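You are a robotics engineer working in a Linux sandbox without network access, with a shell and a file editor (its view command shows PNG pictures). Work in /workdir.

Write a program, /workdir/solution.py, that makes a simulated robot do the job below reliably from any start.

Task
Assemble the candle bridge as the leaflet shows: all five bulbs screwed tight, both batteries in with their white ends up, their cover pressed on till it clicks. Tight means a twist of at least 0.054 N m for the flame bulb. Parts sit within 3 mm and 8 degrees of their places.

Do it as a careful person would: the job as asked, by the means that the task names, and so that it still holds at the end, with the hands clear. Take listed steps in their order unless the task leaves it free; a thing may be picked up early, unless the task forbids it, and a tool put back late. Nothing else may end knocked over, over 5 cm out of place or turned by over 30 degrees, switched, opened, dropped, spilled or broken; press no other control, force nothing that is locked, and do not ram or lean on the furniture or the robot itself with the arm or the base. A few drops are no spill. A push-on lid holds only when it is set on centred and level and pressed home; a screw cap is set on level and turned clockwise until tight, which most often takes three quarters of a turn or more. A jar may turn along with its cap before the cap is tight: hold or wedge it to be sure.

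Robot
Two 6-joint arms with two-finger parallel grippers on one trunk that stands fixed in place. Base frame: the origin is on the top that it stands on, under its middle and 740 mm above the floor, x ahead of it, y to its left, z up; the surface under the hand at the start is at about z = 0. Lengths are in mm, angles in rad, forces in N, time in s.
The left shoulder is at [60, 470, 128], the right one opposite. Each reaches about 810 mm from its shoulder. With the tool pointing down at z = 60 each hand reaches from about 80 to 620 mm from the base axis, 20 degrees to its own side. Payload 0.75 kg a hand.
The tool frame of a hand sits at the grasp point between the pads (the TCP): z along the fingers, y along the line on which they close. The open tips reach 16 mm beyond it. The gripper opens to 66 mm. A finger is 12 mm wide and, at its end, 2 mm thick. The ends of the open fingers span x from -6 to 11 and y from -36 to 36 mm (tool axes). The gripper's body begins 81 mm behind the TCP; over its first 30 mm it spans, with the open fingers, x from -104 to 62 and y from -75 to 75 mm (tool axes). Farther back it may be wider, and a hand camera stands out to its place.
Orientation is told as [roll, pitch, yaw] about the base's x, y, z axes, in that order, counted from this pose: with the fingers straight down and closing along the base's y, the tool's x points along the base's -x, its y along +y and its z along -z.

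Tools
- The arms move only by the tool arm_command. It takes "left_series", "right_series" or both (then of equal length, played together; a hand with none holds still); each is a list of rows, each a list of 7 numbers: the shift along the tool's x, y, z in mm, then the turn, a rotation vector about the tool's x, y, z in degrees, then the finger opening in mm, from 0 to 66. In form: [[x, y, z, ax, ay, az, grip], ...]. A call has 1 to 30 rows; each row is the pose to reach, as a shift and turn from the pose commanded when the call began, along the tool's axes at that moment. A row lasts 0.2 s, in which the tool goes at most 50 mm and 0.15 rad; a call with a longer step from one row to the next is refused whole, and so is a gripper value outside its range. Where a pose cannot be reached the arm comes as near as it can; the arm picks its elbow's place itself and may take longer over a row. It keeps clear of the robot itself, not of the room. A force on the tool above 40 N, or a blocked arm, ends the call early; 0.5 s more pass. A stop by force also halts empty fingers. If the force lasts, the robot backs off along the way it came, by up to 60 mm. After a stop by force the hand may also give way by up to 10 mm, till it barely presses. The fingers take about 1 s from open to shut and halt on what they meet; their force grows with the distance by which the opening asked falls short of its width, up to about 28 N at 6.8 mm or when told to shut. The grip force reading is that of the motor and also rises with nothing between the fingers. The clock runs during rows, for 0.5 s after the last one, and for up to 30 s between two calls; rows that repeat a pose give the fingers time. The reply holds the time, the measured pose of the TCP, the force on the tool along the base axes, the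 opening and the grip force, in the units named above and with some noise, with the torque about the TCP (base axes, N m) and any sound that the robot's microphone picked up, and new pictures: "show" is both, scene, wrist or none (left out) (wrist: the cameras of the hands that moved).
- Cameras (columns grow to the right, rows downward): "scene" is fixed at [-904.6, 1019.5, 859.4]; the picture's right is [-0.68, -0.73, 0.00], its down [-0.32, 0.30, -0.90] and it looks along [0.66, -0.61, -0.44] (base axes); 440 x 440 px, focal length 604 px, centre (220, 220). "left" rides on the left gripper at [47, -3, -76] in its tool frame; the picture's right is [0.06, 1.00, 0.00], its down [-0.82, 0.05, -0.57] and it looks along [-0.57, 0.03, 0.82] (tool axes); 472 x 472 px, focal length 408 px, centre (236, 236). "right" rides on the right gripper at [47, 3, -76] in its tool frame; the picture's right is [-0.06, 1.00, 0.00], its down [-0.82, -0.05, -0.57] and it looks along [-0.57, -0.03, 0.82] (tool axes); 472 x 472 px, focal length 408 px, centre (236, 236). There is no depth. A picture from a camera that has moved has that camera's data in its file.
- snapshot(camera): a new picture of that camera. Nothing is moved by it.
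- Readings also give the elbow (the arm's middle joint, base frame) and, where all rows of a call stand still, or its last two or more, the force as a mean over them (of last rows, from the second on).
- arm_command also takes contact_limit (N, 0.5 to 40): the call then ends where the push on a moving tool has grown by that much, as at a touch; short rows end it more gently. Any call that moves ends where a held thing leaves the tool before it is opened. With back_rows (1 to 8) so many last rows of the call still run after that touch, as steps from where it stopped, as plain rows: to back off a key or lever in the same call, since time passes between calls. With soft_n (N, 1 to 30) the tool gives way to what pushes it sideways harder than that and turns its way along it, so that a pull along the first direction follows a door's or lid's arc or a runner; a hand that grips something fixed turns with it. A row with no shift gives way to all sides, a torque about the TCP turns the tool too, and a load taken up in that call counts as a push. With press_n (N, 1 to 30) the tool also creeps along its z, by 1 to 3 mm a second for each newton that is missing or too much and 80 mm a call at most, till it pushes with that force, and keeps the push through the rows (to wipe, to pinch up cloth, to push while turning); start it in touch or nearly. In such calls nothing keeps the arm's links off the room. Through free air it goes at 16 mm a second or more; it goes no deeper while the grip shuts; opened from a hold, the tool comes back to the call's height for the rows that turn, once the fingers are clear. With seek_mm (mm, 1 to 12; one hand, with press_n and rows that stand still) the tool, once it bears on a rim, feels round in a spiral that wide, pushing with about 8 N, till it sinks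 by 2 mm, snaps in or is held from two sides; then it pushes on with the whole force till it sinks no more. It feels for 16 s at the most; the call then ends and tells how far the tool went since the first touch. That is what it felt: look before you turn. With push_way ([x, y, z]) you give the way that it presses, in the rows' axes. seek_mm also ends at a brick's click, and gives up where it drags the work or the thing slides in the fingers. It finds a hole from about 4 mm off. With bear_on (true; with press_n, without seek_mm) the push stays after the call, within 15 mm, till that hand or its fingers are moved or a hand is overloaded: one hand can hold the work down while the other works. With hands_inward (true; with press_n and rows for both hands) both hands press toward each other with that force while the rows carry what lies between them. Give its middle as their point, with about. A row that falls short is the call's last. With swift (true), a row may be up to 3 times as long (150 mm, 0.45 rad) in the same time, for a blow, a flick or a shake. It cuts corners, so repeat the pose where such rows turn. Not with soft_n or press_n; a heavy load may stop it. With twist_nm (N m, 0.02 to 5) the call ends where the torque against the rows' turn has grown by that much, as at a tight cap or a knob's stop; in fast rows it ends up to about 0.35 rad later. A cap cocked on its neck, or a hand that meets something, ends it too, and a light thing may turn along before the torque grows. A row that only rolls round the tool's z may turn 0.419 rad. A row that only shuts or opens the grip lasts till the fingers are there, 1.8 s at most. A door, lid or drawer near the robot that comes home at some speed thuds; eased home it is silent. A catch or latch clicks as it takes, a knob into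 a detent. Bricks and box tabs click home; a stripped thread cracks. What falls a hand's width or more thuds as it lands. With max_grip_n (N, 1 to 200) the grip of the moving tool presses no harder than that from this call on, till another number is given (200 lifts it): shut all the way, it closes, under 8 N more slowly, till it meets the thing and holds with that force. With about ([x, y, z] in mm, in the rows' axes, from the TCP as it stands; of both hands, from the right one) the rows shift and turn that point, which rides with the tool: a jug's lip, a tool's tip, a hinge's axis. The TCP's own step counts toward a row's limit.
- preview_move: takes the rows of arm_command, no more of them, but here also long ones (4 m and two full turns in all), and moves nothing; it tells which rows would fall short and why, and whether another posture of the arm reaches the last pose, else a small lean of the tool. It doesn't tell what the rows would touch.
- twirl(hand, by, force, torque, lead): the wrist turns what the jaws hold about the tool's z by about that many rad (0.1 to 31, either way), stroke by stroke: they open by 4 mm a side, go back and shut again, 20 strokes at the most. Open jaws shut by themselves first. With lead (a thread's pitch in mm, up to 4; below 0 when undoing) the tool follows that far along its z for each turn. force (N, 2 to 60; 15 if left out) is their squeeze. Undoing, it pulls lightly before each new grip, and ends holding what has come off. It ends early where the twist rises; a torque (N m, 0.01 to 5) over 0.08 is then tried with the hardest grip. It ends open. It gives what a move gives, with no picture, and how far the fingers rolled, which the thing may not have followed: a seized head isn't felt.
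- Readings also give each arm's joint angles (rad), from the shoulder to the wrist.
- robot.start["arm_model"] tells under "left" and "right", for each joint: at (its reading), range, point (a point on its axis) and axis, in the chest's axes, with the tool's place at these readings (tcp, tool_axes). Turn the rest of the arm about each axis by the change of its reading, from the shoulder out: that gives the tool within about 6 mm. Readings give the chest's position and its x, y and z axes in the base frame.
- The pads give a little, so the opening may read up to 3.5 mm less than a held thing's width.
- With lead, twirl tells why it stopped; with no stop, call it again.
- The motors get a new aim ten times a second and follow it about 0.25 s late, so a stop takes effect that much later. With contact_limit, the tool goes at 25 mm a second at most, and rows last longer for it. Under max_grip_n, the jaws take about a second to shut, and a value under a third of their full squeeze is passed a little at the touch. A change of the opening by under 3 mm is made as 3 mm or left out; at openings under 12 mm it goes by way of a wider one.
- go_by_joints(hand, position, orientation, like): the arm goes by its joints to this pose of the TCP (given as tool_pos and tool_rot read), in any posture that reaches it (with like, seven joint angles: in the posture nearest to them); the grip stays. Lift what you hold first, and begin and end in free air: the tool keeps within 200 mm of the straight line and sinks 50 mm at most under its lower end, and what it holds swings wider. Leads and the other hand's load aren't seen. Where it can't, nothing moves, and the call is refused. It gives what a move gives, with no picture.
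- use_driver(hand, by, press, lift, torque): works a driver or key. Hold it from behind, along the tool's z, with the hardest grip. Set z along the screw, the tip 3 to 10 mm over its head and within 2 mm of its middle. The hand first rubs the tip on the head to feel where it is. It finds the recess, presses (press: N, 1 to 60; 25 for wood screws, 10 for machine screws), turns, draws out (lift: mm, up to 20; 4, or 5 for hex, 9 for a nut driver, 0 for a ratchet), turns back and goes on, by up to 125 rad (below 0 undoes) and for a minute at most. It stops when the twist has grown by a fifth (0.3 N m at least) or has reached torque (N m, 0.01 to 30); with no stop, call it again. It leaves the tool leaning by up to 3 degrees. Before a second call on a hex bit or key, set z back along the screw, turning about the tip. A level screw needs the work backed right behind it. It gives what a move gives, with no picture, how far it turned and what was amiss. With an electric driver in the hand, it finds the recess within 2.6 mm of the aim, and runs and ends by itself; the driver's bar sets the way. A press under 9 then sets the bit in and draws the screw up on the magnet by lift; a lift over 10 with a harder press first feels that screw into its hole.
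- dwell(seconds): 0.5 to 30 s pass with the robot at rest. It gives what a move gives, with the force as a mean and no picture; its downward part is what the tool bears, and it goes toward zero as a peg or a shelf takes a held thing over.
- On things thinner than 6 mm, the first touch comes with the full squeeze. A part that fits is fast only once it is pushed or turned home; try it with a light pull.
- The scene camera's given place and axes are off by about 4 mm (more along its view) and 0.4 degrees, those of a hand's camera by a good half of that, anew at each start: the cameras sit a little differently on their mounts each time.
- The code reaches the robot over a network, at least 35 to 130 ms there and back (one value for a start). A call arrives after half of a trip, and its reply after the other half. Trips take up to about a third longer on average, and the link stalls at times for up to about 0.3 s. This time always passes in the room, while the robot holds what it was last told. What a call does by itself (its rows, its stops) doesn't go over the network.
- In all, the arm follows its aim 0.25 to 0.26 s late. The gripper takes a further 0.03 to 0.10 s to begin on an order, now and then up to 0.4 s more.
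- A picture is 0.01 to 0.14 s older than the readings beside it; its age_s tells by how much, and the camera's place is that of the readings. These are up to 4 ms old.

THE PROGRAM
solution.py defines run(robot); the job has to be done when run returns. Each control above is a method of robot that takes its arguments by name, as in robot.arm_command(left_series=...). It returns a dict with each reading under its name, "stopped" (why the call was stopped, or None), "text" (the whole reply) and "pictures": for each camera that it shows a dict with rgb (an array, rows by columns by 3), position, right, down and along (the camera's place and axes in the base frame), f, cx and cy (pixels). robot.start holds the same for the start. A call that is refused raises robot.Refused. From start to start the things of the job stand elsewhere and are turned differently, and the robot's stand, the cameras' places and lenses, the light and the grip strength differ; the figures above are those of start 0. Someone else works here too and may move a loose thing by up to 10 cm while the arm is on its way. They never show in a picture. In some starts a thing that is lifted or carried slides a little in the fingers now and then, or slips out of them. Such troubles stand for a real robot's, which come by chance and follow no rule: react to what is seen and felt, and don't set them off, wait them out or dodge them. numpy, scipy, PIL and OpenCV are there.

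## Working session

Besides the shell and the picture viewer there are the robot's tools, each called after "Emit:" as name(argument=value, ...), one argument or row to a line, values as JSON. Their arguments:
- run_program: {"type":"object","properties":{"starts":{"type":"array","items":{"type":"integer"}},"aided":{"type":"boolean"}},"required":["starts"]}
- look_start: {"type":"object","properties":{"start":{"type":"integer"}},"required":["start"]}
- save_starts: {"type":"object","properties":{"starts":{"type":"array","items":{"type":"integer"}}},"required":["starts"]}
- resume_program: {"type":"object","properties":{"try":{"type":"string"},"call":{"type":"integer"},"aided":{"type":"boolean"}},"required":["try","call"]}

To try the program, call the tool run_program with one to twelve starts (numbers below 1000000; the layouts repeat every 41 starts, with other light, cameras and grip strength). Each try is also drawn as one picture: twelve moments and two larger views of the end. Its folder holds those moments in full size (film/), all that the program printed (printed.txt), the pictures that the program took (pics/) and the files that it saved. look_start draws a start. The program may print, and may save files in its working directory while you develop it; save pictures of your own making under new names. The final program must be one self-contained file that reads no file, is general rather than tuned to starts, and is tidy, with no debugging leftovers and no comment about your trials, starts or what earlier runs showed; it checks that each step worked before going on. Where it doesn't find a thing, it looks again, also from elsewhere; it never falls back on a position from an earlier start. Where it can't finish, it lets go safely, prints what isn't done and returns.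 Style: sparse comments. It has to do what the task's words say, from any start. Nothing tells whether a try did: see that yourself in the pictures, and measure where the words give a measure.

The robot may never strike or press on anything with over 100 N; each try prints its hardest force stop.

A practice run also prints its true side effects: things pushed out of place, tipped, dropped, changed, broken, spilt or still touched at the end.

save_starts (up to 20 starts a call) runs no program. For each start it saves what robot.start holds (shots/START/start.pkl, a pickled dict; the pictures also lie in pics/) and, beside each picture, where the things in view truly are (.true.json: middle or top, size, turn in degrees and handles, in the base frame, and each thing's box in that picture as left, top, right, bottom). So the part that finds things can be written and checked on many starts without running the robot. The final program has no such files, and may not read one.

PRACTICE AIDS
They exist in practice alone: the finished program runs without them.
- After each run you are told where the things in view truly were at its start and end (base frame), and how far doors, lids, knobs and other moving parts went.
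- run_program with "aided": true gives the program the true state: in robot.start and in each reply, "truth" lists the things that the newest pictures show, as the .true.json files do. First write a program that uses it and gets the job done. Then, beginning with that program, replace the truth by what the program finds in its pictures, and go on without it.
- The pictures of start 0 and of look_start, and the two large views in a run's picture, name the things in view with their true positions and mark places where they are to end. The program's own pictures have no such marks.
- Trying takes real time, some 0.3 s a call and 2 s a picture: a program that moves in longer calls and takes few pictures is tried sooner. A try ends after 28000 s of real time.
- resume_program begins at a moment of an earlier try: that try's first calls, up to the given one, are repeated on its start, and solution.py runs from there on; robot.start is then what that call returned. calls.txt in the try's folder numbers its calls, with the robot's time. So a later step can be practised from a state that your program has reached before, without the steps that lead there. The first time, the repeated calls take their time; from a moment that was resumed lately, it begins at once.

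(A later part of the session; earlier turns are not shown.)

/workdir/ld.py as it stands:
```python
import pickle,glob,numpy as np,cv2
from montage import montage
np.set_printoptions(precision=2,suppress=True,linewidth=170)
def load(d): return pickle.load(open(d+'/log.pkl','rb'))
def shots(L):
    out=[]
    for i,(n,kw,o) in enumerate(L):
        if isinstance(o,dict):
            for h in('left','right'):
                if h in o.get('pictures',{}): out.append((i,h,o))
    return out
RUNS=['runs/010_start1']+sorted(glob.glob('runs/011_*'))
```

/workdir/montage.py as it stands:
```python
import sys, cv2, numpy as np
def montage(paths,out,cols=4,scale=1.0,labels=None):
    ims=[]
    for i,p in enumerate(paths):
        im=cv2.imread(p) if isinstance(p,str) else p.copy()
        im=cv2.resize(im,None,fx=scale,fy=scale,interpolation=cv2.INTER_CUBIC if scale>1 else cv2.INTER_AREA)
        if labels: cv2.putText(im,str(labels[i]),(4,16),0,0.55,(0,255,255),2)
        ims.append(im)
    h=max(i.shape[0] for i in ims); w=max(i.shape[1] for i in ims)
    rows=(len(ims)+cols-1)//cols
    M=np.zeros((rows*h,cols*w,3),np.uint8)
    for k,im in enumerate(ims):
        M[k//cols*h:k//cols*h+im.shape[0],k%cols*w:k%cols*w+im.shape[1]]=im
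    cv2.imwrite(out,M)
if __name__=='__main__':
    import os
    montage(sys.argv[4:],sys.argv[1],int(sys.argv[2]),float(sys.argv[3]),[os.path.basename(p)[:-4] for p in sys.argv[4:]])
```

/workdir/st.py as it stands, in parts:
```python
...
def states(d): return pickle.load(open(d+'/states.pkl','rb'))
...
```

View /workdir/runs/047_start447/film.png

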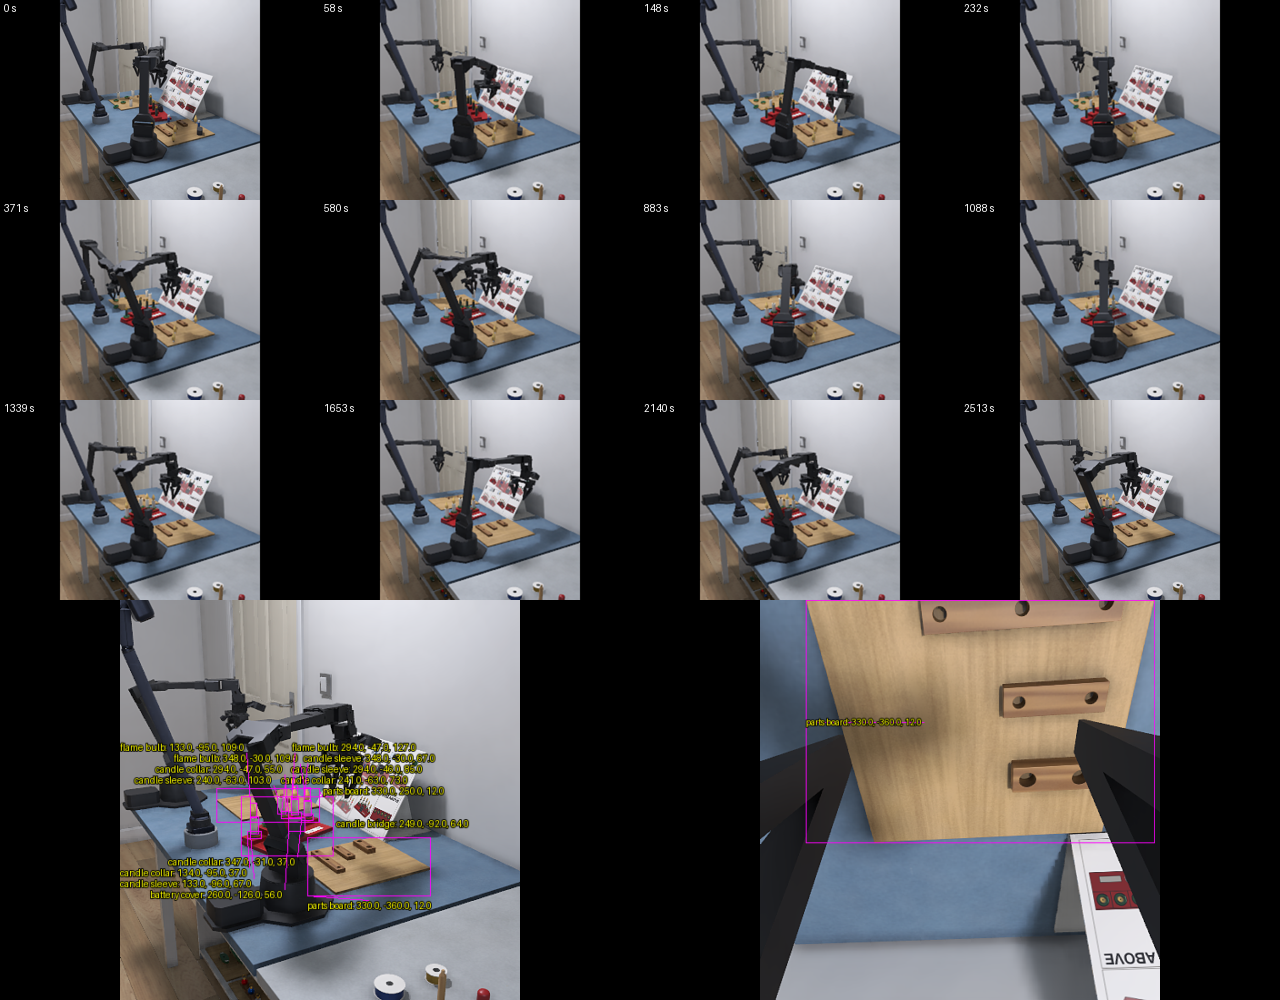

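```bash
cd /workdir && sed -n 412,421p runs/047_start447/dbg.txt | cut -c1-200; python3 - <<'E'
from st import *
d='runs/047_start447'; L=load(d); S=states(d); n=max(S)
print([ (i,np.round(L[i][2]['right_tool_pos']).tolist()) for i in range(n,n+40) if isinstance(L[i][2],dict) and 'right' in L[i][2].get('pictures',{})])
E
```

```text
    seen bulb 0.77 77 4135 0.83 [ 0.13  0.07  0.37 -0.08 -0.18  0.  ]
CHECKPOINT 582
SLOT 17 bulb
  gone bulb [ 148.72 -362.05    9.56] 0.0
  pick bulb right [ 148.72 -362.05    9.56] up -0.00 lean 90 cost 28.4 score 0.0 121 [ 0.59  0.51 -0.16  0.05  0.14 -3.73]
      peek peek_06_pick.png
TROUBLE the bulb is not where it was pick
lead bulb [ 148.72 -362.05    9.56]
search bulb 0.7
TROUBLE no bulb can be taken choose
[(582, [298.0, -54.0, 164.0]), (583, [161.0, -338.0, 72.0]), (585, [92.0, -425.0, 246.0]), (586, [179.0, -448.0, 251.0]), (587, [77.0, -339.0, 245.0]), (588, [166.0, -473.0, 327.0]), (589, [56.0, -228.0, 208.0]), (590, [210.0, -188.0, 209.0]), (591, [387.0, -190.0, 210.0]), (592, [437.0, -352.0, 207.0]), (593, [262.0, -313.0, 212.0]), (594, [260.0, -422.0, 212.0]), (595, [107.0, -341.0, 211.0]), (596, [-9.0, -335.0, 208.0]), (597, [128.0, -173.0, 195.0]), (598, [194.0, -64.0, 210.0]), (599, [355.0, -109.0, 212.0]), (600, [504.0, -316.0, 207.0]), (615, [169.0, -264.0, 213.0]), (616, [294.0, -272.0, 213.0]), (617, [440.0, -296.0, 212.0]), (618, [446.0, -467.0, 208.0]), (619, [301.0, -429.0, 216.0]), (620, [243.0, -535.0, 214.0]), (621, [211.0, -468.0, 211.0])]
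```

```bash
cd /workdir && python3 - <<'E'
from st import *
from montage import montage
d='runs/047_start447'; L=load(d)
ids=[583,585,586,587,588,595,596,621]
montage([np.ascontiguousarray(np.asarray(L[i][2]['pictures']['right']['rgb'])[:,:,::-1]) for i in ids],'v.png',4,.8,ids)
E
```

```text
(no output)
```

View /workdir/v.png

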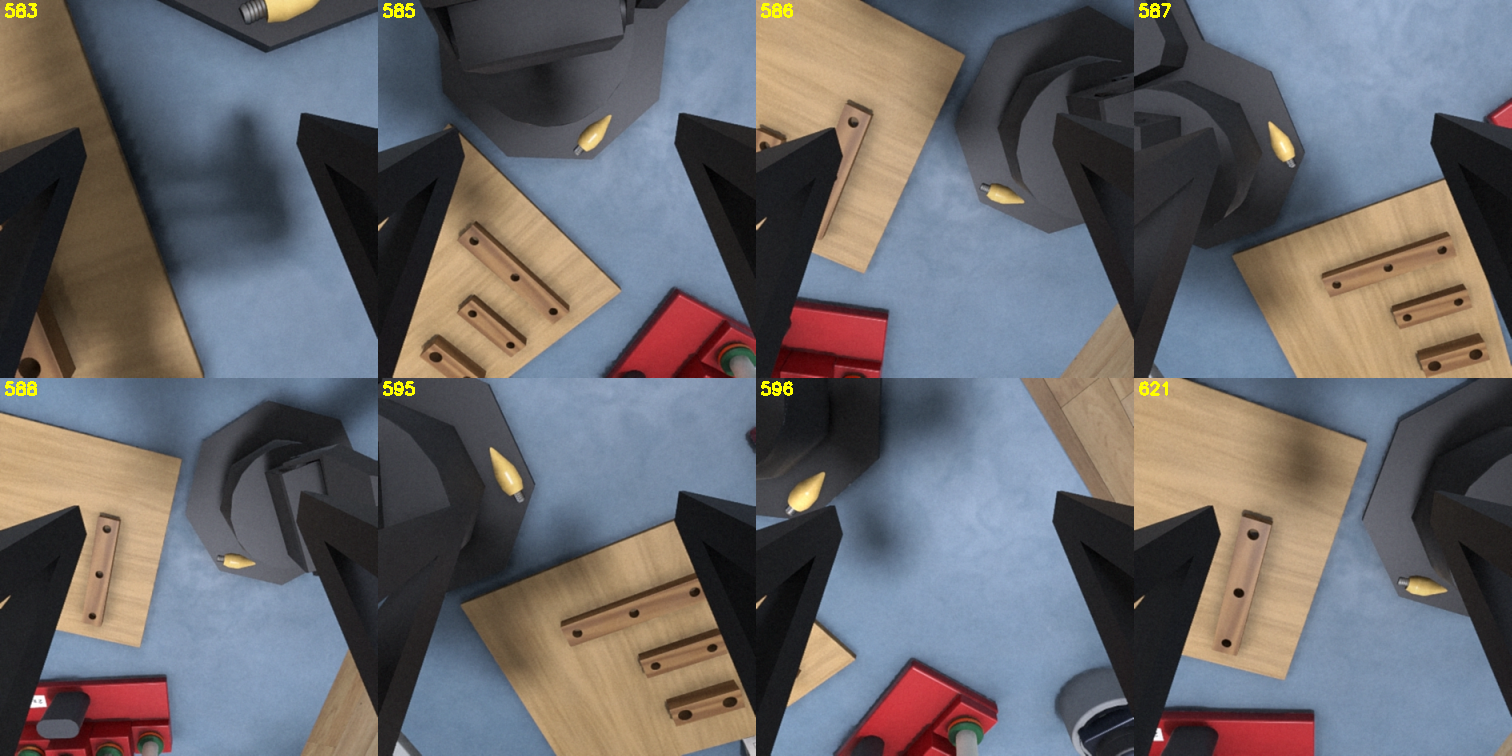

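Emit:
run_program(
  starts=[451,452,453,454,455,456,457,458,459,460],
)

```text
start 451: the program ran to its end; ended at 1360 s after 700 calls; force stops 0; side effects: none; picture: runs/048_start451/film.png
truly, at the start (base frame, mm): candle bridge middle [213.0, -21.0, 64.0], turned -23.0 degrees; candle collar middle [127.0, 204.0, 14.0], turned -168.0 degrees; candle sleeve middle [400.0, 220.0, 32.0], turned -13.0 degrees; candle collar middle [54.0, 263.0, 7.0], turned 93.0 degrees; candle sleeve middle [398.0, 345.0, 32.0], turned 56.0 degrees; candle collar middle [294.0, 156.0, 15.0], turned -54.0 degrees; candle sleeve middle [350.0, 325.0, 32.0], turned -90.0 degrees; candle collar middle [247.0, 248.0, 15.0], turned 47.0 degrees; candle sleeve middle [207.0, 177.0, 32.0], turned -102.0 degrees; battery middle [251.0, -220.0, 25.0], turned -24.0 degrees; battery middle [235.0, -434.0, 33.0], turned -152.0 degrees; flame bulb middle [150.0, -362.0, 34.0], turned -96.0 degrees; flame bulb middle [109.0, -181.0, 9.0], turned -176.0 degrees; flame bulb middle [186.0, -443.0, 34.0], turned 111.0 degrees; flame bulb middle [371.0, -456.0, 34.0], turned 33.0 degrees; flame bulb middle [307.0, -238.0, 34.0], turned 54.0 degrees
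truly, at the end (base frame, mm): candle bridge middle [241.0, -28.0, 64.0], turned -164.0 degrees; candle collar middle [303.0, -42.0, 55.0], turned 57.0 degrees; candle sleeve middle [357.0, -27.0, 67.0], turned -78.0 degrees; candle collar middle [195.0, -73.0, 55.0], turned 1.0 degrees; candle sleeve middle [303.0, -43.0, 85.0], turned 119.0 degrees; candle collar middle [249.0, -57.0, 73.0], turned 113.0 degrees; candle sleeve middle [249.0, -57.0, 103.0], turned 103.0 degrees; candle collar middle [142.0, -88.0, 37.0], turned -27.0 degrees; candle sleeve middle [196.0, -73.0, 85.0], turned 107.0 degrees; candle collar middle [357.0, -27.0, 37.0], turned -150.0 degrees; candle sleeve middle [142.0, -88.0, 67.0], turned 100.0 degrees; flame bulb middle [195.0, -72.0, 127.0], turned 36.0 degrees; flame bulb middle [357.0, -27.0, 109.0], turned 52.0 degrees; flame bulb middle [249.0, -57.0, 145.0], turned -136.0 degrees; flame bulb middle [303.0, -42.0, 127.0], turned 64.0 degrees; flame bulb middle [142.0, -88.0, 109.0], turned -39.0 degrees
The candle bridge is assembled.

start 452: the program ran to its end; ended at 1216 s after 645 calls; force stops 0; side effects: none; picture: runs/048_start452/film.png
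truly, at the start (base frame, mm): candle bridge middle [236.0, -32.0, 64.0], turned -169.0 degrees; candle collar middle [131.0, 213.0, 15.0], turned -112.0 degrees; candle sleeve middle [408.0, 229.0, 32.0], turned 107.0 degrees; candle collar middle [142.0, 291.0, 15.0], turned -69.0 degrees; candle sleeve middle [280.0, 471.0, 11.0], turned 179.0 degrees; candle collar middle [323.0, 226.0, 15.0], turned -153.0 degrees; candle sleeve middle [268.0, 279.0, 32.0], turned -121.0 degrees; candle collar middle [436.0, 369.0, 13.0], turned 153.0 degrees; candle sleeve middle [413.0, 272.0, 32.0], turned -102.0 degrees; battery middle [386.0, -232.0, 33.0], turned 59.0 degrees; battery middle [440.0, -386.0, 25.0], turned -87.0 degrees; flame bulb middle [190.0, -425.0, 34.0], turned -57.0 degrees; flame bulb middle [117.0, -297.0, 26.0], turned 41.0 degrees; flame bulb middle [313.0, -235.0, 34.0], turned -30.0 degrees; flame bulb middle [258.0, -353.0, 34.0], turned -172.0 degrees; battery cover middle [317.0, -466.0, 15.0], turned -177.0 degrees
truly, at the end (base frame, mm): candle bridge middle [236.0, -36.0, 64.0], turned -168.0 degrees; candle collar middle [352.0, -42.0, 37.0], turned 35.0 degrees; candle sleeve middle [297.0, -54.0, 85.0], turned 64.0 degrees; candle collar middle [188.0, -76.0, 55.0], turned 155.0 degrees; candle sleeve middle [242.0, -65.0, 103.0], turned 52.0 degrees; candle collar middle [242.0, -65.0, 73.0], turned 60.0 degrees; candle sleeve middle [187.0, -77.0, 85.0], turned -76.0 degrees; candle collar middle [297.0, -54.0, 55.0], turned 23.0 degrees; candle sleeve middle [352.0, -42.0, 67.0], turned 50.0 degrees; candle collar middle [132.0, -87.0, 37.0], turned 79.0 degrees; candle sleeve middle [132.0, -88.0, 67.0], turned -111.0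 degrees; flame bulb middle [242.0, -65.0, 145.0], turned 68.0 degrees; flame bulb middle [187.0, -76.0, 127.0], turned 20.0 degrees; flame bulb middle [132.0, -88.0, 109.0], turned 50.0 degrees; flame bulb middle [351.0, -42.0, 109.0], turned 8.0 degrees; flame bulb middle [297.0, -54.0, 127.0], turned -147.0 degrees
The candle bridge is assembled.

start 453: the program ran to its end; ended at 1337 s after 692 calls; force stops 0; side effects: none; picture: runs/048_start453/film.png
truly, at the start (base frame, mm): candle bridge middle [220.0, -83.0, 64.0], turned -151.0 degrees; candle collar middle [172.0, 148.0, 12.0], turned -1.0 degrees; candle collar middle [243.0, 214.0, 15.0], turned -170.0 degrees; candle sleeve middle [286.0, 421.0, 11.0], turned 0.0 degrees; candle collar middle [250.0, 137.0, 15.0], turned -90.0 degrees; candle sleeve middle [381.0, 247.0, 32.0], turned -80.0 degrees; candle collar middle [331.0, 112.0, 12.0], turned 9.0 degrees; candle sleeve middle [457.0, 319.0, 32.0], turned -11.0 degrees; candle collar middle [396.0, 385.0, 13.0], turned 122.0 degrees; candle sleeve middle [462.0, 214.0, 32.0], turned 164.0 degrees; battery middle [437.0, -425.0, 33.0], turned -163.0 degrees; battery middle [352.0, -376.0, 33.0], turned 43.0 degrees; flame bulb middle [203.0, -332.0, 34.0], turned -78.0 degrees; flame bulb middle [182.0, -263.0, 34.0], turned 92.0 degrees; flame bulb middle [533.0, -385.0, 9.0], turned -94.0 degrees; flame bulb middle [458.0, -270.0, 34.0], turned 146.0 degrees
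truly, at the end (base frame, mm): candle bridge middle [222.0, -45.0, 64.0], turned -165.0 degrees; candle collar middle [176.0, -88.0, 55.0], turned -93.0 degrees; candle sleeve middle [176.0, -88.0, 85.0], turned 112.0 degrees; candle collar middle [284.0, -58.0, 55.0], turned -56.0 degrees; candle sleeve middle [230.0, -73.0, 103.0], turned 69.0 degrees; candle collar middle [122.0, -103.0, 37.0], turned -164.0 degrees; candle sleeve middle [284.0, -59.0, 85.0], turned -60.0 degrees; candle collar middle [338.0, -43.0, 37.0], turned 109.0 degrees; candle sleeve middle [338.0, -44.0, 67.0], turned -66.0 degrees; candle collar middle [229.0, -74.0, 73.0], turned -86.0 degrees; candle sleeve middle [122.0, -103.0, 67.0], turned 125.0 degrees; flame bulb middle [284.0, -59.0, 127.0], turned -60.0 degrees; flame bulb middle [176.0, -89.0, 127.0], turned 146.0 degrees; flame bulb middle [122.0, -104.0, 109.0], turned -51.0 degrees; flame bulb middle [230.0, -74.0, 145.0], turned 48.0 degrees; flame bulb middle [338.0, -44.0, 109.0], turned 81.0 degrees
The candle bridge is assembled.

start 454: the program ran to its end; ended at 1355 s after 676 calls; force stops 0; side effects: none; picture: runs/048_start454/film.png
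truly, at the start (base frame, mm): candle bridge middle [314.0, -35.0, 64.0], turned -15.0 degrees; candle collar middle [179.0, 203.0, 7.0], turned -135.0 degrees; candle sleeve middle [490.0, 318.0, 32.0], turned -165.0 degrees; candle collar middle [129.0, 275.0, 7.0], turned -141.0 degrees; candle sleeve middle [352.0, 349.0, 32.0], turned 93.0 degrees; candle collar middle [294.0, 264.0, 15.0], turned 59.0 degrees; candle sleeve middle [409.0, 342.0, 32.0], turned -59.0 degrees; candle collar middle [424.0, 261.0, 15.0], turned -14.0 degrees; candle sleeve middle [517.0, 247.0, 32.0], turned 179.0 degrees; candle collar middle [476.0, 425.0, 15.0], turned 173.0 degrees; candle sleeve middle [322.0, 189.0, 32.0], turned 166.0 degrees; battery middle [443.0, -442.0, 33.0], turned -55.0 degrees; battery middle [499.0, -290.0, 33.0], turned 24.0 degrees; flame bulb middle [197.0, -230.0, 9.0], turned -104.0 degrees; flame bulb middle [295.0, -132.0, 9.0], turned -4.0 degrees; flame bulb middle [275.0, -403.0, 34.0], turned 10.0 degrees
truly, at the end (base frame, mm): candle bridge middle [240.0, -34.0, 64.0], turned -164.0 degrees; candle collar middle [302.0, -47.0, 55.0], turned 16.0 degrees; candle sleeve middle [356.0, -32.0, 67.0], turned 147.0 degrees; candle collar middle [248.0, -62.0, 73.0], turned 28.0 degrees; candle sleeve middle [248.0, -62.0, 103.0], turned 169.0 degrees; candle collar middle [356.0, -32.0, 37.0], turned 178.0 degrees; candle sleeve middle [194.0, -78.0, 85.0], turned 5.0 degrees; candle collar middle [194.0, -78.0, 55.0], turned 120.0 degrees; candle sleeve middle [302.0, -47.0, 85.0], turned 132.0 degrees; candle collar middle [140.0, -93.0, 37.0], turned 153.0 degrees; candle sleeve middle [140.0, -93.0, 67.0], turned 126.0 degrees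; flame bulb middle [248.0, -63.0, 145.0], turned 111.0 degrees; flame bulb middle [194.0, -78.0, 127.0], turned 120.0 degrees; flame bulb middle [302.0, -47.0, 127.0], turned 7.0 degrees; flame bulb middle [140.0, -93.0, 109.0], turned 4.0 degrees; flame bulb middle [356.0, -32.0, 109.0], turned 86.0 degrees
The candle bridge is assembled.

start 455: the program ran to its end; ended at 1257 s after 642 calls; force stops 0; side effects: none; picture: runs/048_start455/film.png
truly, at the start (base frame, mm): candle bridge middle [334.0, 12.0, 64.0], turned 165.0 degrees; candle sleeve middle [469.0, 336.0, 32.0], turned 21.0 degrees; candle collar middle [268.0, 207.0, 15.0], turned -12.0 degrees; candle sleeve middle [350.0, 466.0, 11.0], turned -2.0 degrees; candle collar middle [217.0, 277.0, 11.0], turned -14.0 degrees; candle sleeve middle [415.0, 417.0, 32.0], turned 44.0 degrees; candle collar middle [527.0, 340.0, 15.0], turned 127.0 degrees; candle sleeve middle [402.0, 369.0, 32.0], turned -124.0 degrees; candle collar middle [354.0, 223.0, 15.0], turned -167.0 degrees; candle sleeve middle [499.0, 277.0, 32.0], turned -63.0 degrees; battery middle [500.0, -371.0, 33.0], turned 151.0 degrees; battery middle [403.0, -201.0, 33.0], turned -114.0 degrees; flame bulb middle [202.0, -253.0, 26.0], turned -26.0 degrees; flame bulb middle [222.0, -372.0, 26.0], turned -157.0 degrees; flame bulb middle [383.0, -376.0, 34.0], turned 77.0 degrees; battery cover middle [505.0, -298.0, 22.0], turned 171.0 degrees
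truly, at the end (base frame, mm): candle bridge middle [241.0, -29.0, 64.0], turned -165.0 degrees; candle collar middle [248.0, -58.0, 73.0], turned 41.0 degrees; candle sleeve middle [302.0, -43.0, 85.0], turned -71.0 degrees; candle collar middle [302.0, -44.0, 55.0], turned -141.0 degrees; candle sleeve middle [249.0, -58.0, 103.0], turned 140.0 degrees; candle collar middle [195.0, -73.0, 55.0], turned -138.0 degrees; candle sleeve middle [140.0, -87.0, 67.0], turned 46.0 degrees; candle collar middle [141.0, -88.0, 37.0], turned -128.0 degrees; candle sleeve middle [195.0, -73.0, 85.0], turned -46.0 degrees; candle collar middle [356.0, -29.0, 37.0], turned -29.0 degrees; candle sleeve middle [357.0, -29.0, 67.0], turned -115.0 degrees; flame bulb middle [195.0, -73.0, 127.0], turned 13.0 degrees; flame bulb middle [141.0, -88.0, 109.0], turned -49.0 degrees; flame bulb middle [249.0, -58.0, 145.0], turned -145.0 degrees; flame bulb middle [357.0, -29.0, 109.0], turned 80.0 degrees; flame bulb middle [303.0, -44.0, 127.0], turned 117.0 degrees
The candle bridge is assembled.

start 456: the program ran to its end; ended at 1415 s after 726 calls; force stops 0; side effects: none; picture: runs/048_start456/film.png
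truly, at the start (base frame, mm): candle bridge middle [317.0, -45.0, 64.0], turned -88.0 degrees; candle collar middle [240.0, 196.0, 15.0], turned 84.0 degrees; candle sleeve middle [425.0, 412.0, 11.0], turned -179.0 degrees; candle collar middle [146.0, 185.0, 7.0], turned 53.0 degrees; candle sleeve middle [327.0, 143.0, 32.0], turned 73.0 degrees; candle collar middle [184.0, 279.0, 15.0], turned -121.0 degrees; candle sleeve middle [444.0, 198.0, 32.0], turned -160.0 degrees; candle collar middle [485.0, 279.0, 13.0], turned -41.0 degrees; candle sleeve middle [299.0, 375.0, 32.0], turned -19.0 degrees; candle collar middle [347.0, 206.0, 15.0], turned -26.0 degrees; candle sleeve middle [284.0, 264.0, 32.0], turned -25.0 degrees; battery middle [407.0, -272.0, 33.0], turned -95.0 degrees; battery middle [443.0, -307.0, 33.0], turned -36.0 degrees; flame bulb middle [181.0, -221.0, 26.0], turned -175.0 degrees; flame bulb middle [211.0, -449.0, 34.0], turned -43.0 degrees; flame bulb middle [170.0, -308.0, 17.0], turned -88.0 degrees
truly, at the end (base frame, mm): candle bridge middle [236.0, -27.0, 64.0], turned -164.0 degrees; candle collar middle [352.0, -25.0, 37.0], turned -169.0 degrees; candle sleeve middle [244.0, -56.0, 103.0], turned 52.0 degrees; candle collar middle [298.0, -40.0, 55.0], turned 128.0 degrees; candle sleeve middle [137.0, -87.0, 67.0], turned 35.0 degrees; candle collar middle [244.0, -55.0, 73.0], turned 86.0 degrees; candle sleeve middle [352.0, -24.0, 67.0], turned 162.0 degrees; candle collar middle [191.0, -71.0, 55.0], turned -28.0 degrees; candle sleeve middle [191.0, -71.0, 85.0], turned 69.0 degrees; candle collar middle [137.0, -87.0, 37.0], turned 16.0 degrees; candle sleeve middle [298.0, -39.0, 85.0], turned -171.0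 degrees; flame bulb middle [137.0, -87.0, 109.0], turned 40.0 degrees; flame bulb middle [191.0, -71.0, 127.0], turned -21.0 degrees; flame bulb middle [244.0, -55.0, 145.0], turned -139.0 degrees; flame bulb middle [352.0, -24.0, 109.0], turned -25.0 degrees; flame bulb middle [298.0, -40.0, 127.0], turned 171.0 degrees
The candle bridge is assembled.

start 457: the program ran to its end; ended at 1246 s after 640 calls; force stops 0; side effects: none; picture: runs/048_start457/film.png
truly, at the start (base frame, mm): candle bridge middle [272.0, -10.0, 64.0], turned -51.0 degrees; candle collar middle [198.0, 251.0, 7.0], turned 90.0 degrees; candle sleeve middle [486.0, 262.0, 32.0], turned 108.0 degrees; candle collar middle [218.0, 427.0, 11.0], turned 2.0 degrees; candle sleeve middle [500.0, 191.0, 32.0], turned 34.0 degrees; candle collar middle [242.0, 356.0, 15.0], turned -36.0 degrees; candle sleeve middle [398.0, 333.0, 32.0], turned -90.0 degrees; candle collar middle [306.0, 366.0, 15.0], turned -96.0 degrees; candle sleeve middle [555.0, 267.0, 24.0], turned 2.0 degrees; candle collar middle [422.0, 257.0, 15.0], turned 148.0 degrees; candle sleeve middle [360.0, 380.0, 32.0], turned -170.0 degrees; battery middle [528.0, -367.0, 33.0], turned -73.0 degrees; battery middle [516.0, -450.0, 25.0], turned 161.0 degrees; flame bulb middle [215.0, -379.0, 26.0], turned -19.0 degrees; flame bulb middle [231.0, -279.0, 34.0], turned 57.0 degrees; flame bulb middle [289.0, -423.0, 34.0], turned 35.0 degrees
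truly, at the end (base frame, mm): candle bridge middle [253.0, -90.0, 64.0], turned 16.0 degrees; candle collar middle [191.0, -77.0, 55.0], turned -109.0 degrees; candle sleeve middle [137.0, -92.0, 67.0], turned 43.0 degrees; candle collar middle [244.0, -62.0, 73.0], turned 108.0 degrees; candle sleeve middle [352.0, -31.0, 67.0], turned 8.0 degrees; candle collar middle [298.0, -46.0, 55.0], turned 161.0 degrees; candle sleeve middle [298.0, -46.0, 85.0], turned 98.0 degrees; candle collar middle [352.0, -31.0, 37.0], turned -54.0 degrees; candle sleeve middle [191.0, -76.0, 85.0], turned -49.0 degrees; candle collar middle [137.0, -91.0, 37.0], turned 100.0 degrees; candle sleeve middle [245.0, -61.0, 103.0], turned 4.0 degrees; flame bulb middle [245.0, -61.0, 145.0], turned -8.0 degrees; flame bulb middle [191.0, -76.0, 127.0], turned 52.0 degrees; flame bulb middle [299.0, -46.0, 127.0], turned 67.0 degrees; flame bulb middle [137.0, -91.0, 109.0], turned 128.0 degrees; flame bulb middle [352.0, -31.0, 109.0], turned 135.0 degrees
The candle bridge is assembled.

start 458: the program ran to its end; ended at 1224 s after 632 calls; force stops 0; side effects: none; picture: runs/048_start458/film.png
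truly, at the start (base frame, mm): candle bridge middle [287.0, -5.0, 64.0], turned -36.0 degrees; candle collar middle [287.0, 390.0, 15.0], turned -174.0 degrees; candle sleeve middle [497.0, 415.0, 32.0], turned 91.0 degrees; candle collar middle [174.0, 373.0, 7.0], turned -156.0 degrees; candle sleeve middle [335.0, 468.0, 11.0], turned 180.0 degrees; candle collar middle [217.0, 255.0, 11.0], turned -15.0 degrees; candle sleeve middle [501.0, 319.0, 32.0], turned -126.0 degrees; candle collar middle [390.0, 434.0, 13.0], turned -108.0 degrees; candle sleeve middle [442.0, 415.0, 32.0], turned -113.0 degrees; candle collar middle [401.0, 183.0, 15.0], turned -168.0 degrees; candle sleeve middle [504.0, 210.0, 32.0], turned 137.0 degrees; battery middle [341.0, -354.0, 33.0], turned 14.0 degrees; battery middle [476.0, -397.0, 33.0], turned 34.0 degrees; flame bulb middle [223.0, -376.0, 34.0], turned 37.0 degrees; flame bulb middle [173.0, -220.0, 9.0], turned 87.0 degrees; flame bulb middle [251.0, -330.0, 34.0], turned -79.0 degrees
truly, at the end (base frame, mm): candle bridge middle [249.0, -89.0, 64.0], turned 16.0 degrees; candle collar middle [187.0, -76.0, 55.0], turned -18.0 degrees; candle sleeve middle [187.0, -76.0, 85.0], turned 5.0 degrees; candle collar middle [241.0, -61.0, 73.0], turned -6.0 degrees; candle sleeve middle [241.0, -61.0, 103.0], turned 12.0 degrees; candle collar middle [295.0, -46.0, 55.0], turned -142.0 degrees; candle sleeve middle [133.0, -91.0, 67.0], turned 155.0 degrees; candle collar middle [349.0, -31.0, 37.0], turned 4.0 degrees; candle sleeve middle [294.0, -46.0, 85.0], turned 99.0 degrees; candle collar middle [133.0, -91.0, 37.0], turned 159.0 degrees; candle sleeve middle [348.0, -31.0, 67.0], turned 106.0 degrees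; flame bulb middle [295.0, -46.0, 127.0], turned 37.0 degrees; flame bulb middle [241.0, -61.0, 145.0], turned -78.0 degrees; flame bulb middle [187.0, -76.0, 127.0], turned -47.0 degrees; flame bulb middle [349.0, -31.0, 109.0], turned -24.0 degrees; flame bulb middle [133.0, -91.0, 109.0], turned -116.0 degrees
The candle bridge is assembled.

start 459: the program ran to its end; ended at 1292 s after 673 calls; force stops 0; side effects: none; picture: runs/048_start459/film.png
truly, at the start (base frame, mm): candle bridge middle [343.0, -16.0, 64.0], turned 10.0 degrees; candle collar middle [262.0, 197.0, 15.0], turned 111.0 degrees; candle sleeve middle [317.0, 176.0, 32.0], turned 161.0 degrees; candle collar middle [233.0, 353.0, 15.0], turned -55.0 degrees; candle sleeve middle [485.0, 340.0, 32.0], turned 92.0 degrees; candle collar middle [218.0, 282.0, 11.0], turned 73.0 degrees; candle sleeve middle [346.0, 412.0, 32.0], turned -94.0 degrees; candle collar middle [510.0, 245.0, 15.0], turned -91.0 degrees; candle sleeve middle [495.0, 463.0, 11.0], turned -176.0 degrees; candle collar middle [403.0, 310.0, 15.0], turned 115.0 degrees; candle sleeve middle [427.0, 396.0, 32.0], turned 28.0 degrees; flame bulb middle [234.0, -227.0, 34.0], turned 175.0 degrees; flame bulb middle [262.0, -323.0, 34.0], turned -40.0 degrees; flame bulb middle [212.0, -272.0, 26.0], turned -18.0 degrees; flame bulb middle [489.0, -419.0, 34.0], turned 111.0 degrees; flame bulb middle [362.0, -149.0, 9.0], turned 179.0 degrees
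truly, at the end (base frame, mm): candle bridge middle [236.0, -28.0, 64.0], turned -163.0 degrees; candle collar middle [299.0, -40.0, 55.0], turned -150.0 degrees; candle sleeve middle [138.0, -91.0, 67.0], turned 113.0 degrees; candle collar middle [192.0, -73.0, 55.0], turned 148.0 degrees; candle sleeve middle [352.0, -23.0, 67.0], turned 12.0 degrees; candle collar middle [246.0, -57.0, 73.0], turned -128.0 degrees; candle sleeve middle [298.0, -39.0, 85.0], turned 8.0 degrees; candle collar middle [139.0, -90.0, 37.0], turned -108.0 degrees; candle sleeve middle [245.0, -57.0, 103.0], turned 8.0 degrees; candle collar middle [352.0, -23.0, 37.0], turned 133.0 degrees; candle sleeve middle [192.0, -74.0, 85.0], turned -178.0 degrees; flame bulb middle [138.0, -90.0, 109.0], turned 43.0 degrees; flame bulb middle [298.0, -40.0, 127.0], turned -8.0 degrees; flame bulb middle [192.0, -73.0, 127.0], turned -17.0 degrees; flame bulb middle [352.0, -23.0, 109.0], turned 118.0 degrees; flame bulb middle [245.0, -57.0, 145.0], turned -55.0 degrees
The candle bridge is assembled.

start 460: the program ran to its end; ended at 1236 s after 643 calls; force stops 0; side effects: none; picture: runs/048_start460/film.png
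truly, at the start (base frame, mm): candle bridge middle [221.0, -69.0, 64.0], turned -170.0 degrees; candle sleeve middle [392.0, 365.0, 32.0], turned 160.0 degrees; candle sleeve middle [377.0, 277.0, 32.0], turned 119.0 degrees; candle collar middle [136.0, 127.0, 15.0], turned 99.0 degrees; candle sleeve middle [339.0, 370.0, 32.0], turned -87.0 degrees; candle collar middle [438.0, 276.0, 12.0], turned 108.0 degrees; candle sleeve middle [227.0, 132.0, 32.0], turned -92.0 degrees; candle collar middle [441.0, 204.0, 11.0], turned -162.0 degrees; candle sleeve middle [294.0, 277.0, 32.0], turned 52.0 degrees; battery middle [307.0, -372.0, 33.0], turned -56.0 degrees; battery middle [308.0, -463.0, 33.0], turned 12.0 degrees; flame bulb middle [178.0, -261.0, 34.0], turned 99.0 degrees; flame bulb middle [112.0, -266.0, 26.0], turned -5.0 degrees; flame bulb middle [395.0, -365.0, 34.0], turned -172.0 degrees; flame bulb middle [244.0, -389.0, 34.0], turned -92.0 degrees; battery cover middle [231.0, -476.0, 22.0], turned 58.0 degrees
truly, at the end (base frame, mm): candle bridge middle [239.0, -27.0, 64.0], turned -165.0 degrees; candle collar middle [193.0, -71.0, 55.0], turned 116.0 degrees; candle sleeve middle [301.0, -42.0, 85.0], turned -104.0 degrees; candle collar middle [355.0, -28.0, 37.0], turned -87.0 degrees; candle sleeve middle [139.0, -85.0, 67.0], turned 30.0 degrees; candle collar middle [301.0, -41.0, 55.0], turned -3.0 degrees; candle sleeve middle [247.0, -56.0, 103.0], turned 92.0 degrees; candle collar middle [139.0, -85.0, 37.0], turned 139.0 degrees; candle sleeve middle [355.0, -28.0, 67.0], turned -49.0 degrees; candle collar middle [247.0, -57.0, 73.0], turned 150.0 degrees; candle sleeve middle [193.0, -71.0, 85.0], turned -120.0 degrees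; flame bulb middle [139.0, -85.0, 109.0], turned 37.0 degrees; flame bulb middle [247.0, -56.0, 145.0], turned -3.0 degrees; flame bulb middle [301.0, -42.0, 127.0], turned -40.0 degrees; flame bulb middle [355.0, -27.0, 109.0], turned -170.0 degrees; flame bulb middle [193.0, -71.0, 127.0], turned -51.0 degrees
The candle bridge is assembled.
```

```bash
cd /workdir && python3 rep.py 048 | grep -v " load \| down \| at \[\|NOTE route [3-8]\." | cut -c1-170 | head -70; grep -h "seat gap" runs/048_*/dbg.txt | awk '{print $3}' | sort -n | head -8 | tr '\n' ' '
```

```text
== runs/048_start451 slots 18 real 1430.08 cpu 186.6 things 18
  27 [0 battery] bridge 0.90 784 [ 8.2 2.62 0.47 -0.18 -0.04 1.14]
  121 [4 collar] STALLED
  361 [14 bulb] bridge 0.47 643 [-0.09 -0.14 -1.09 -0.39 0.06 -0.74]
  367 [14 bulb] bridge 0.46 643 [ 0.47 -0.35 -1.39 0.02 0.08 -0.67]
== runs/048_start452 slots 18 real 1240.41 cpu 148.86 things 18
== runs/048_start453 slots 18 real 1394.91 cpu 192.23 things 18
  174 [6 collar] STALLED
  175 [6 collar] TROUBLE out of reach move
== runs/048_start454 slots 18 real 1360.03 cpu 151.58 things 18
  144 [5 collar] STALLED
  408 [16 bulb] STALLED
== runs/048_start455 slots 18 real 1269.55 cpu 144.23 things 18
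== runs/048_start456 slots 18 real 1471.75 cpu 187.05 things 18
  30 [0 battery] TROUBLE the battery is not where it was pick
  32 [0 battery] new battery [ 441.82 -312. 32.82] 1.0 0.92
  315 [12 sleeve] STALLED
  323 [12 sleeve] STALLED
  331 [12 sleeve] STALLED
  339 [12 sleeve] STALLED
  347 [12 sleeve] STALLED
  355 [12 sleeve] STALLED
  363 [12 sleeve] STALLED
  371 [12 sleeve] STALLED
  379 [12 sleeve] STALLED
  501 [17 bulb] TROUBLE the bulb is not where it was pick
  503 [17 bulb] new bulb [ 286.59 -148.4 9.43] -0.01 0.8
== runs/048_start457 slots 18 real 1252.3 cpu 144.46 things 18
== runs/048_start458 slots 18 real 1296.34 cpu 149.71 things 18
  186 [7 collar] STOP left left hand out of reach, approached as far as the arm can row 5 (row 5: the arm would meet the robot's body; short by 3.0 mm and 0.017 rad) [
  187 [7 collar] TROUBLE left hand out of reach, approached as far as the arm can follow
== runs/048_start459 slots 18 real 1332.46 cpu 154.78 things 18
  126 [4 collar] STALLED
== runs/048_start460 slots 18 real 1275.48 cpu 161.38 things 18
-0.73 0.08 0.52 0.7 1.01 1.03 1.09 1.16 
```

```bash
cd /workdir && sed -n 303,394p runs/048_start456/dbg.txt | cut -c1-150 | grep -v "down 10\|seat gap"; echo; sed -n 160,186p runs/048_start453/dbg.txt | cut -c1-150;  echo; sed -n 178,196p runs/048_start458/dbg.txt | cut -c1-220
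```

```text
  pick sleeve left [428.19 408.07  10.65] up -0.03 lean 38 cost 5.36 score 0.86 150 [ 0.4   1.61  2.92  1.47 -0.25  0.5 ]
    at [-0.15 -0.12 -0.78 -0.3  -0.13  0.36] [3.4 3.  4.3]
    grip 21.0 12.7
    load 0.96 128 [ 0.48 -0.17 -0.67 -0.03  1.25 -0.04]
    bridge 0.76 516 [ 0.75 -1.18  1.05  0.09 -0.2  -0.14]
    load 0.94 126 [ 0.04 -0.03 -0.06  0.12 -0.01  0.02]
    bridge 0.72 589 [ 0.14 -0.05  0.07  0.04  0.    0.09]
    down 5 [ 0.27  0.09  0.52  0.1  -0.38  0.23]
    down -4.5 [-0.85 -3.06  5.04 -0.83 -0.09  0.48] [  5.5 -10.7  12.6]
    down -8 [-1.2  -4.82  7.99 -1.3  -0.19  0.58] [-4.2  4.1  4.9]
    STALLED
    load 0.90 134 [ 1.8   0.06  2.98 -0.43  1.59 -0.26]
    bridge 0.72 593 [-0.02  0.06  0.03 -0.    0.02  0.03]
    down 5 [ 1.02 -0.15 -0.36 -0.38  0.44 -0.19]
    down -4.5 [ 1.51 -1.02  4.8  -1.1   0.73  0.18] [  9.1 -10.3  14.5]
    down -8 [ 1.79 -1.73  8.28 -1.17  0.3   0.43] [ 6.3 -4.7 14.1]
    STALLED
    load 0.91 135 [ 0.01  0.18 -0.   -0.3  -0.01 -0.19]
    bridge 0.70 629 [ 0.1   0.14 -0.21 -0.31 -0.08 -0.03]
    down 5 [ 0.14 -0.06 -2.82  0.27 -0.24  0.08]
    down -4.5 [ 0.85 -2.11  4.6  -0.52 -0.19  0.5 ] [ 7.4 -9.9 15.8]
    down -8 [ 1.04 -2.29  8.12 -1.29 -0.08  0.61] [ 7.2 -9.5 15.5]
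    STALLED
    load 0.90 133 [ 0.02  0.07  0.02 -0.19 -0.04 -0.25]
    bridge 0.72 632 [-0.05 -0.15 -0.02 -0.02 -0.03 -0.01]
    down 5 [-0.42  0.08  1.23  0.05  0.17 -0.22]
    down -4.5 [-0.07 -1.84  4.56 -0.78  0.1   0.21] [ 7.6 -8.7 16.1]
    down -8 [-0.15 -2.5   7.98 -1.19 -0.07  0.47] [ 2.4  0.  13.1]
    STALLED
    load 0.90 135 [ 0.01  0.07 -0.03 -0.12 -0.04 -0.1 ]
    bridge 0.72 638 [-0.   -0.09  0.14  0.01 -0.01 -0.05]
    down 5 [ 0.3   0.9  -4.82  0.29  0.02 -0.07]
    down -4.5 [ 0.44 -0.89  4.71 -0.15  0.09  0.07] [ 2.  -1.8  9.1]
    down -8 [ 0.73 -2.67  8.1  -0.97  0.17  0.55] [ 7.2 -8.7 15.4]
    STALLED
    load 0.89 135 [-0.02  0.08  0.01 -0.14 -0.04 -0.15]
    bridge 0.72 623 [-0.05  0.15 -0.29 -0.02  0.02  0.05]
    down 5 [ 0.46  0.93 -1.19  0.15 -0.15  0.3 ]
    down -4.5 [ 0.34 -1.05  4.75 -0.44  0.14  0.11] [ 5.9 -6.7 12.2]
    down -8 [-0.18 -3.3   8.07 -1.27  0.15 -0.03] [ 3.2 -2.3 11.3]
    STALLED
    load 0.86 134 [ 0.15 -0.    0.56 -0.07  0.14 -0.14]
    bridge 0.71 610 [ 0.3   0.13  0.14 -0.01 -0.04  0.  ]
    down 5 [ 0.5   0.12  0.37 -0.11 -0.24  0.23]
    down -4.5 [ 0.12 -0.16  4.26 -0.62 -0.26  0.13] [  7.7 -10.7   8.5]
    down -8 [ 0.14 -1.05  7.52 -1.41 -0.44  0.44] [  9.2 -12.2  10.7]
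    STALLED
    load 0.84 134 [ 0.07  0.07  0.15 -0.11  0.12 -0.13]
    bridge 0.72 631 [-0.32 -0.17  0.02  0.03  0.03  0.01]
    down 5 [-0.51 -0.03 -0.29  0.89  0.14 -0.48]
    down -4.5 [ 0.78  0.06  3.88 -0.11 -0.02 -0.21] [  9.8 -18.3   3.8]
    down -8 [ 0.83 -0.78  7.46 -0.98  0.17  0.11] [  8.5 -11.4   9.7]
    STALLED
    load 0.82 135 [ 0.02  0.02  0.19  0.05  0.04 -0.15]
    bridge 0.71 645 [ 0.43 -0.22  0.24 -0.04 -0.05  0.02]
    down 5 [-0.53  0.38 -0.26 -0.03 -0.02  0.11]
    down -4.5 [-0.24 -0.38  3.66 -0.38  0.05  0.32] [ 3.9 -4.5 10.8]
    down -8 [-0.31 -2.96  7.2  -1.2  -0.02  0.17] [ 6.6 -7.6 14.3]
    STALLED
    load 0.95 144 [ -2.07  -0.34  -4.49   0.68 -10.61   0.58]
    bridge 0.74 607 [-0.04 -0.02 -0.09  0.   -0.01 -0.06]
    down 5 [ 0.64  0.54  1.84  0.29 -0.01  0.12]
    down -4.5 [ 1.32 -0.67  0.19 -0.97 -0.18  0.67] [  7.  -10.9   3.3]
    down -8 [ 1.08 -0.95  1.93 -0.82 -0.23  0.42] [-6.  13.6 -1.7]
    load 0.96 145 [-0.08 -0.03  0.1   0.16 -0.08  0.01]
    lower [ 1.39 -0.46 29.95 -0.43 -0.08  0.12] [-4.9  9.6 -0.3]
    lower [ 1.49 -0.19 19.65 -0.45 -0.08  0.46] [-3.3  6.6  0.9]
    lower [ 1.47 -0.67 10.34 -0.62 -0.08  0.4 ] [ 4.  -3.2  6.1]
    lower [ 1.78 -0.59  0.78 -0.59 -0.09  0.51] [ 3.6 -2.9  6.1]
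    bridge 0.61 839 [ 0.32  0.06 -0.03  0.13  0.12 -0.01]
    seen sleeve 0.93 92 2997 0.96 [ 0.04 -0.31  1.16 -0.19 -0.08  0.08]
CHECKPOINT 388

  pick collar left [172.8  147.77  12.52] up 0.93 lean 10 cost 7.15 score 0.9 172 [ 0.21 -0.52 -0.65 -0.87 -0.33  1.17]
    at [ 0.11 -0.15  0.68 -0.17 -0.26 -0.15] [-1.7 -4.  10.1]
    grip 38.0 16.4
    load 0.72 270 [ 0.47  0.03 -0.5   0.1   1.18 -0.22]
    bridge 0.72 302 [ 0.53 -0.93  0.31 -0.29  0.02 -0.02]
    load 0.72 276 [-0.01 -0.    0.01  0.05 -0.06  0.05]
    bridge 0.70 278 [-0.14 -0.1  -0.12  0.05 -0.05 -0.19]
    seat gap 2.05
    down 10 [ 0.54 -0.99  0.03 -0.09 -0.08 -0.07]
    down 5 [-0.42  1.98 -3.59  1.24  0.29 -0.07]
    down -4.5 [-0.71  2.34  4.32  0.34  0.04  0.01] [  5.4 -25.6   8.1]
    down -8 [-1.19  1.58  5.07 -0.23 -0.33 -0.14] [ 2.3 -9.8  5.7]
    down -12 [-0.18  0.59  1.98 -0.67 -0.68  0.06] [  4.3 -24.1  11.7]
    load 0.79 340 [ 0.66 -0.01 -1.43 -1.36 11.86  0.74]
    STALLED
TROUBLE out of reach move
  lay down [ 90.  115.    6.5] [0. 0. 1.]
    load 0.67 332 [-1.14 -0.    1.71  0.26 -4.29  0.42]
  pick collar right [ 90.  115.    6.5] up 1.00 lean -10 cost 5.67 score 0.76 229 [ 1.18 -1.16  1.36  0.24  0.12 -0.27]
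    at [ 0.03  0.88 -1.09  0.74 -0.22  0.16] [1.7 7.  5. ]
    grip 38.0 16.6
    load 0.78 357 [ 0.28  0.02  0.    0.01  0.54 -0.09]
    bridge 0.79 440 [-0.66  0.88 -0.08 -0.01 -0.01  0.04]
    load 0.79 356 [-0.02 -0.    0.04  0.04 -0.09 -0.18]
    bridge 0.79 491 [-0.13 -0.17 -0.03 -0.03  0.02  0.  ]
    seat gap 1.61
    down 10 [-0.55 -0.44 -0.18 -0.17 -0.13  0.13]

    lower [ 0.58  0.06  5.08 -0.1  -0.09 -0.03] [ 2.4 -4.3  6.9]
    lower [ 0.42 -0.11  1.25 -0.19 -0.16  0.02] [ 2.9 -9.2 12.5]
    bridge 0.69 846 [ 0.16  0.25  0.65  0.07 -0.11 -0.11]
    seen collar 0.74 122 8321 0.77 [ 0.03 -0.28  1.23 -0.3  -0.1   0.19]
CHECKPOINT 196
SLOT 7 collar
NOTE route 3.49 [40.0, 40.0, 10.6, 40.0]
  pick collar left [178.22 374.5    6.16] up 0.98 lean 20 cost 11.7 score 0.95 162 [-3.39 -0.34  0.36  2.89 -9.92 -1.59]
STOP left left hand out of reach, approached as far as the arm can row 5 (row 5: the arm would meet the robot's body; short by 3.0 mm and 0.017 rad) [11.5 -2.4 -1.2]
TROUBLE left hand out of reach, approached as far as the arm can follow
  pick collar left [174.83 374.16   6.53] up 1.00 lean 38 cost 9.07 score 0.89 172 [ 0.49 -0.18  0.38  0.13 -0.02 -0.82]
    at [-0.07 -0.06  0.06 -0.11 -0.34  0.1 ] [ 2.9 -3.4  7.1]
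    grip 37.6 17.5
    load 0.87 329 [-0.05  0.08 -0.15  0.23  0.05 -0.29]
    bridge 0.86 474 [-0.45  0.25 -0.76  0.08  0.18  0.16]
    load 0.89 330 [-0.02  0.    0.05 -0.02  0.19 -0.27]
    bridge 0.83 491 [-0.15 -0.75  0.03 -0.08  0.03 -0.07]
    seat gap 1.65
    down 10 [ 0.48 -0.39  0.58 -0.11 -0.24  0.28]
```

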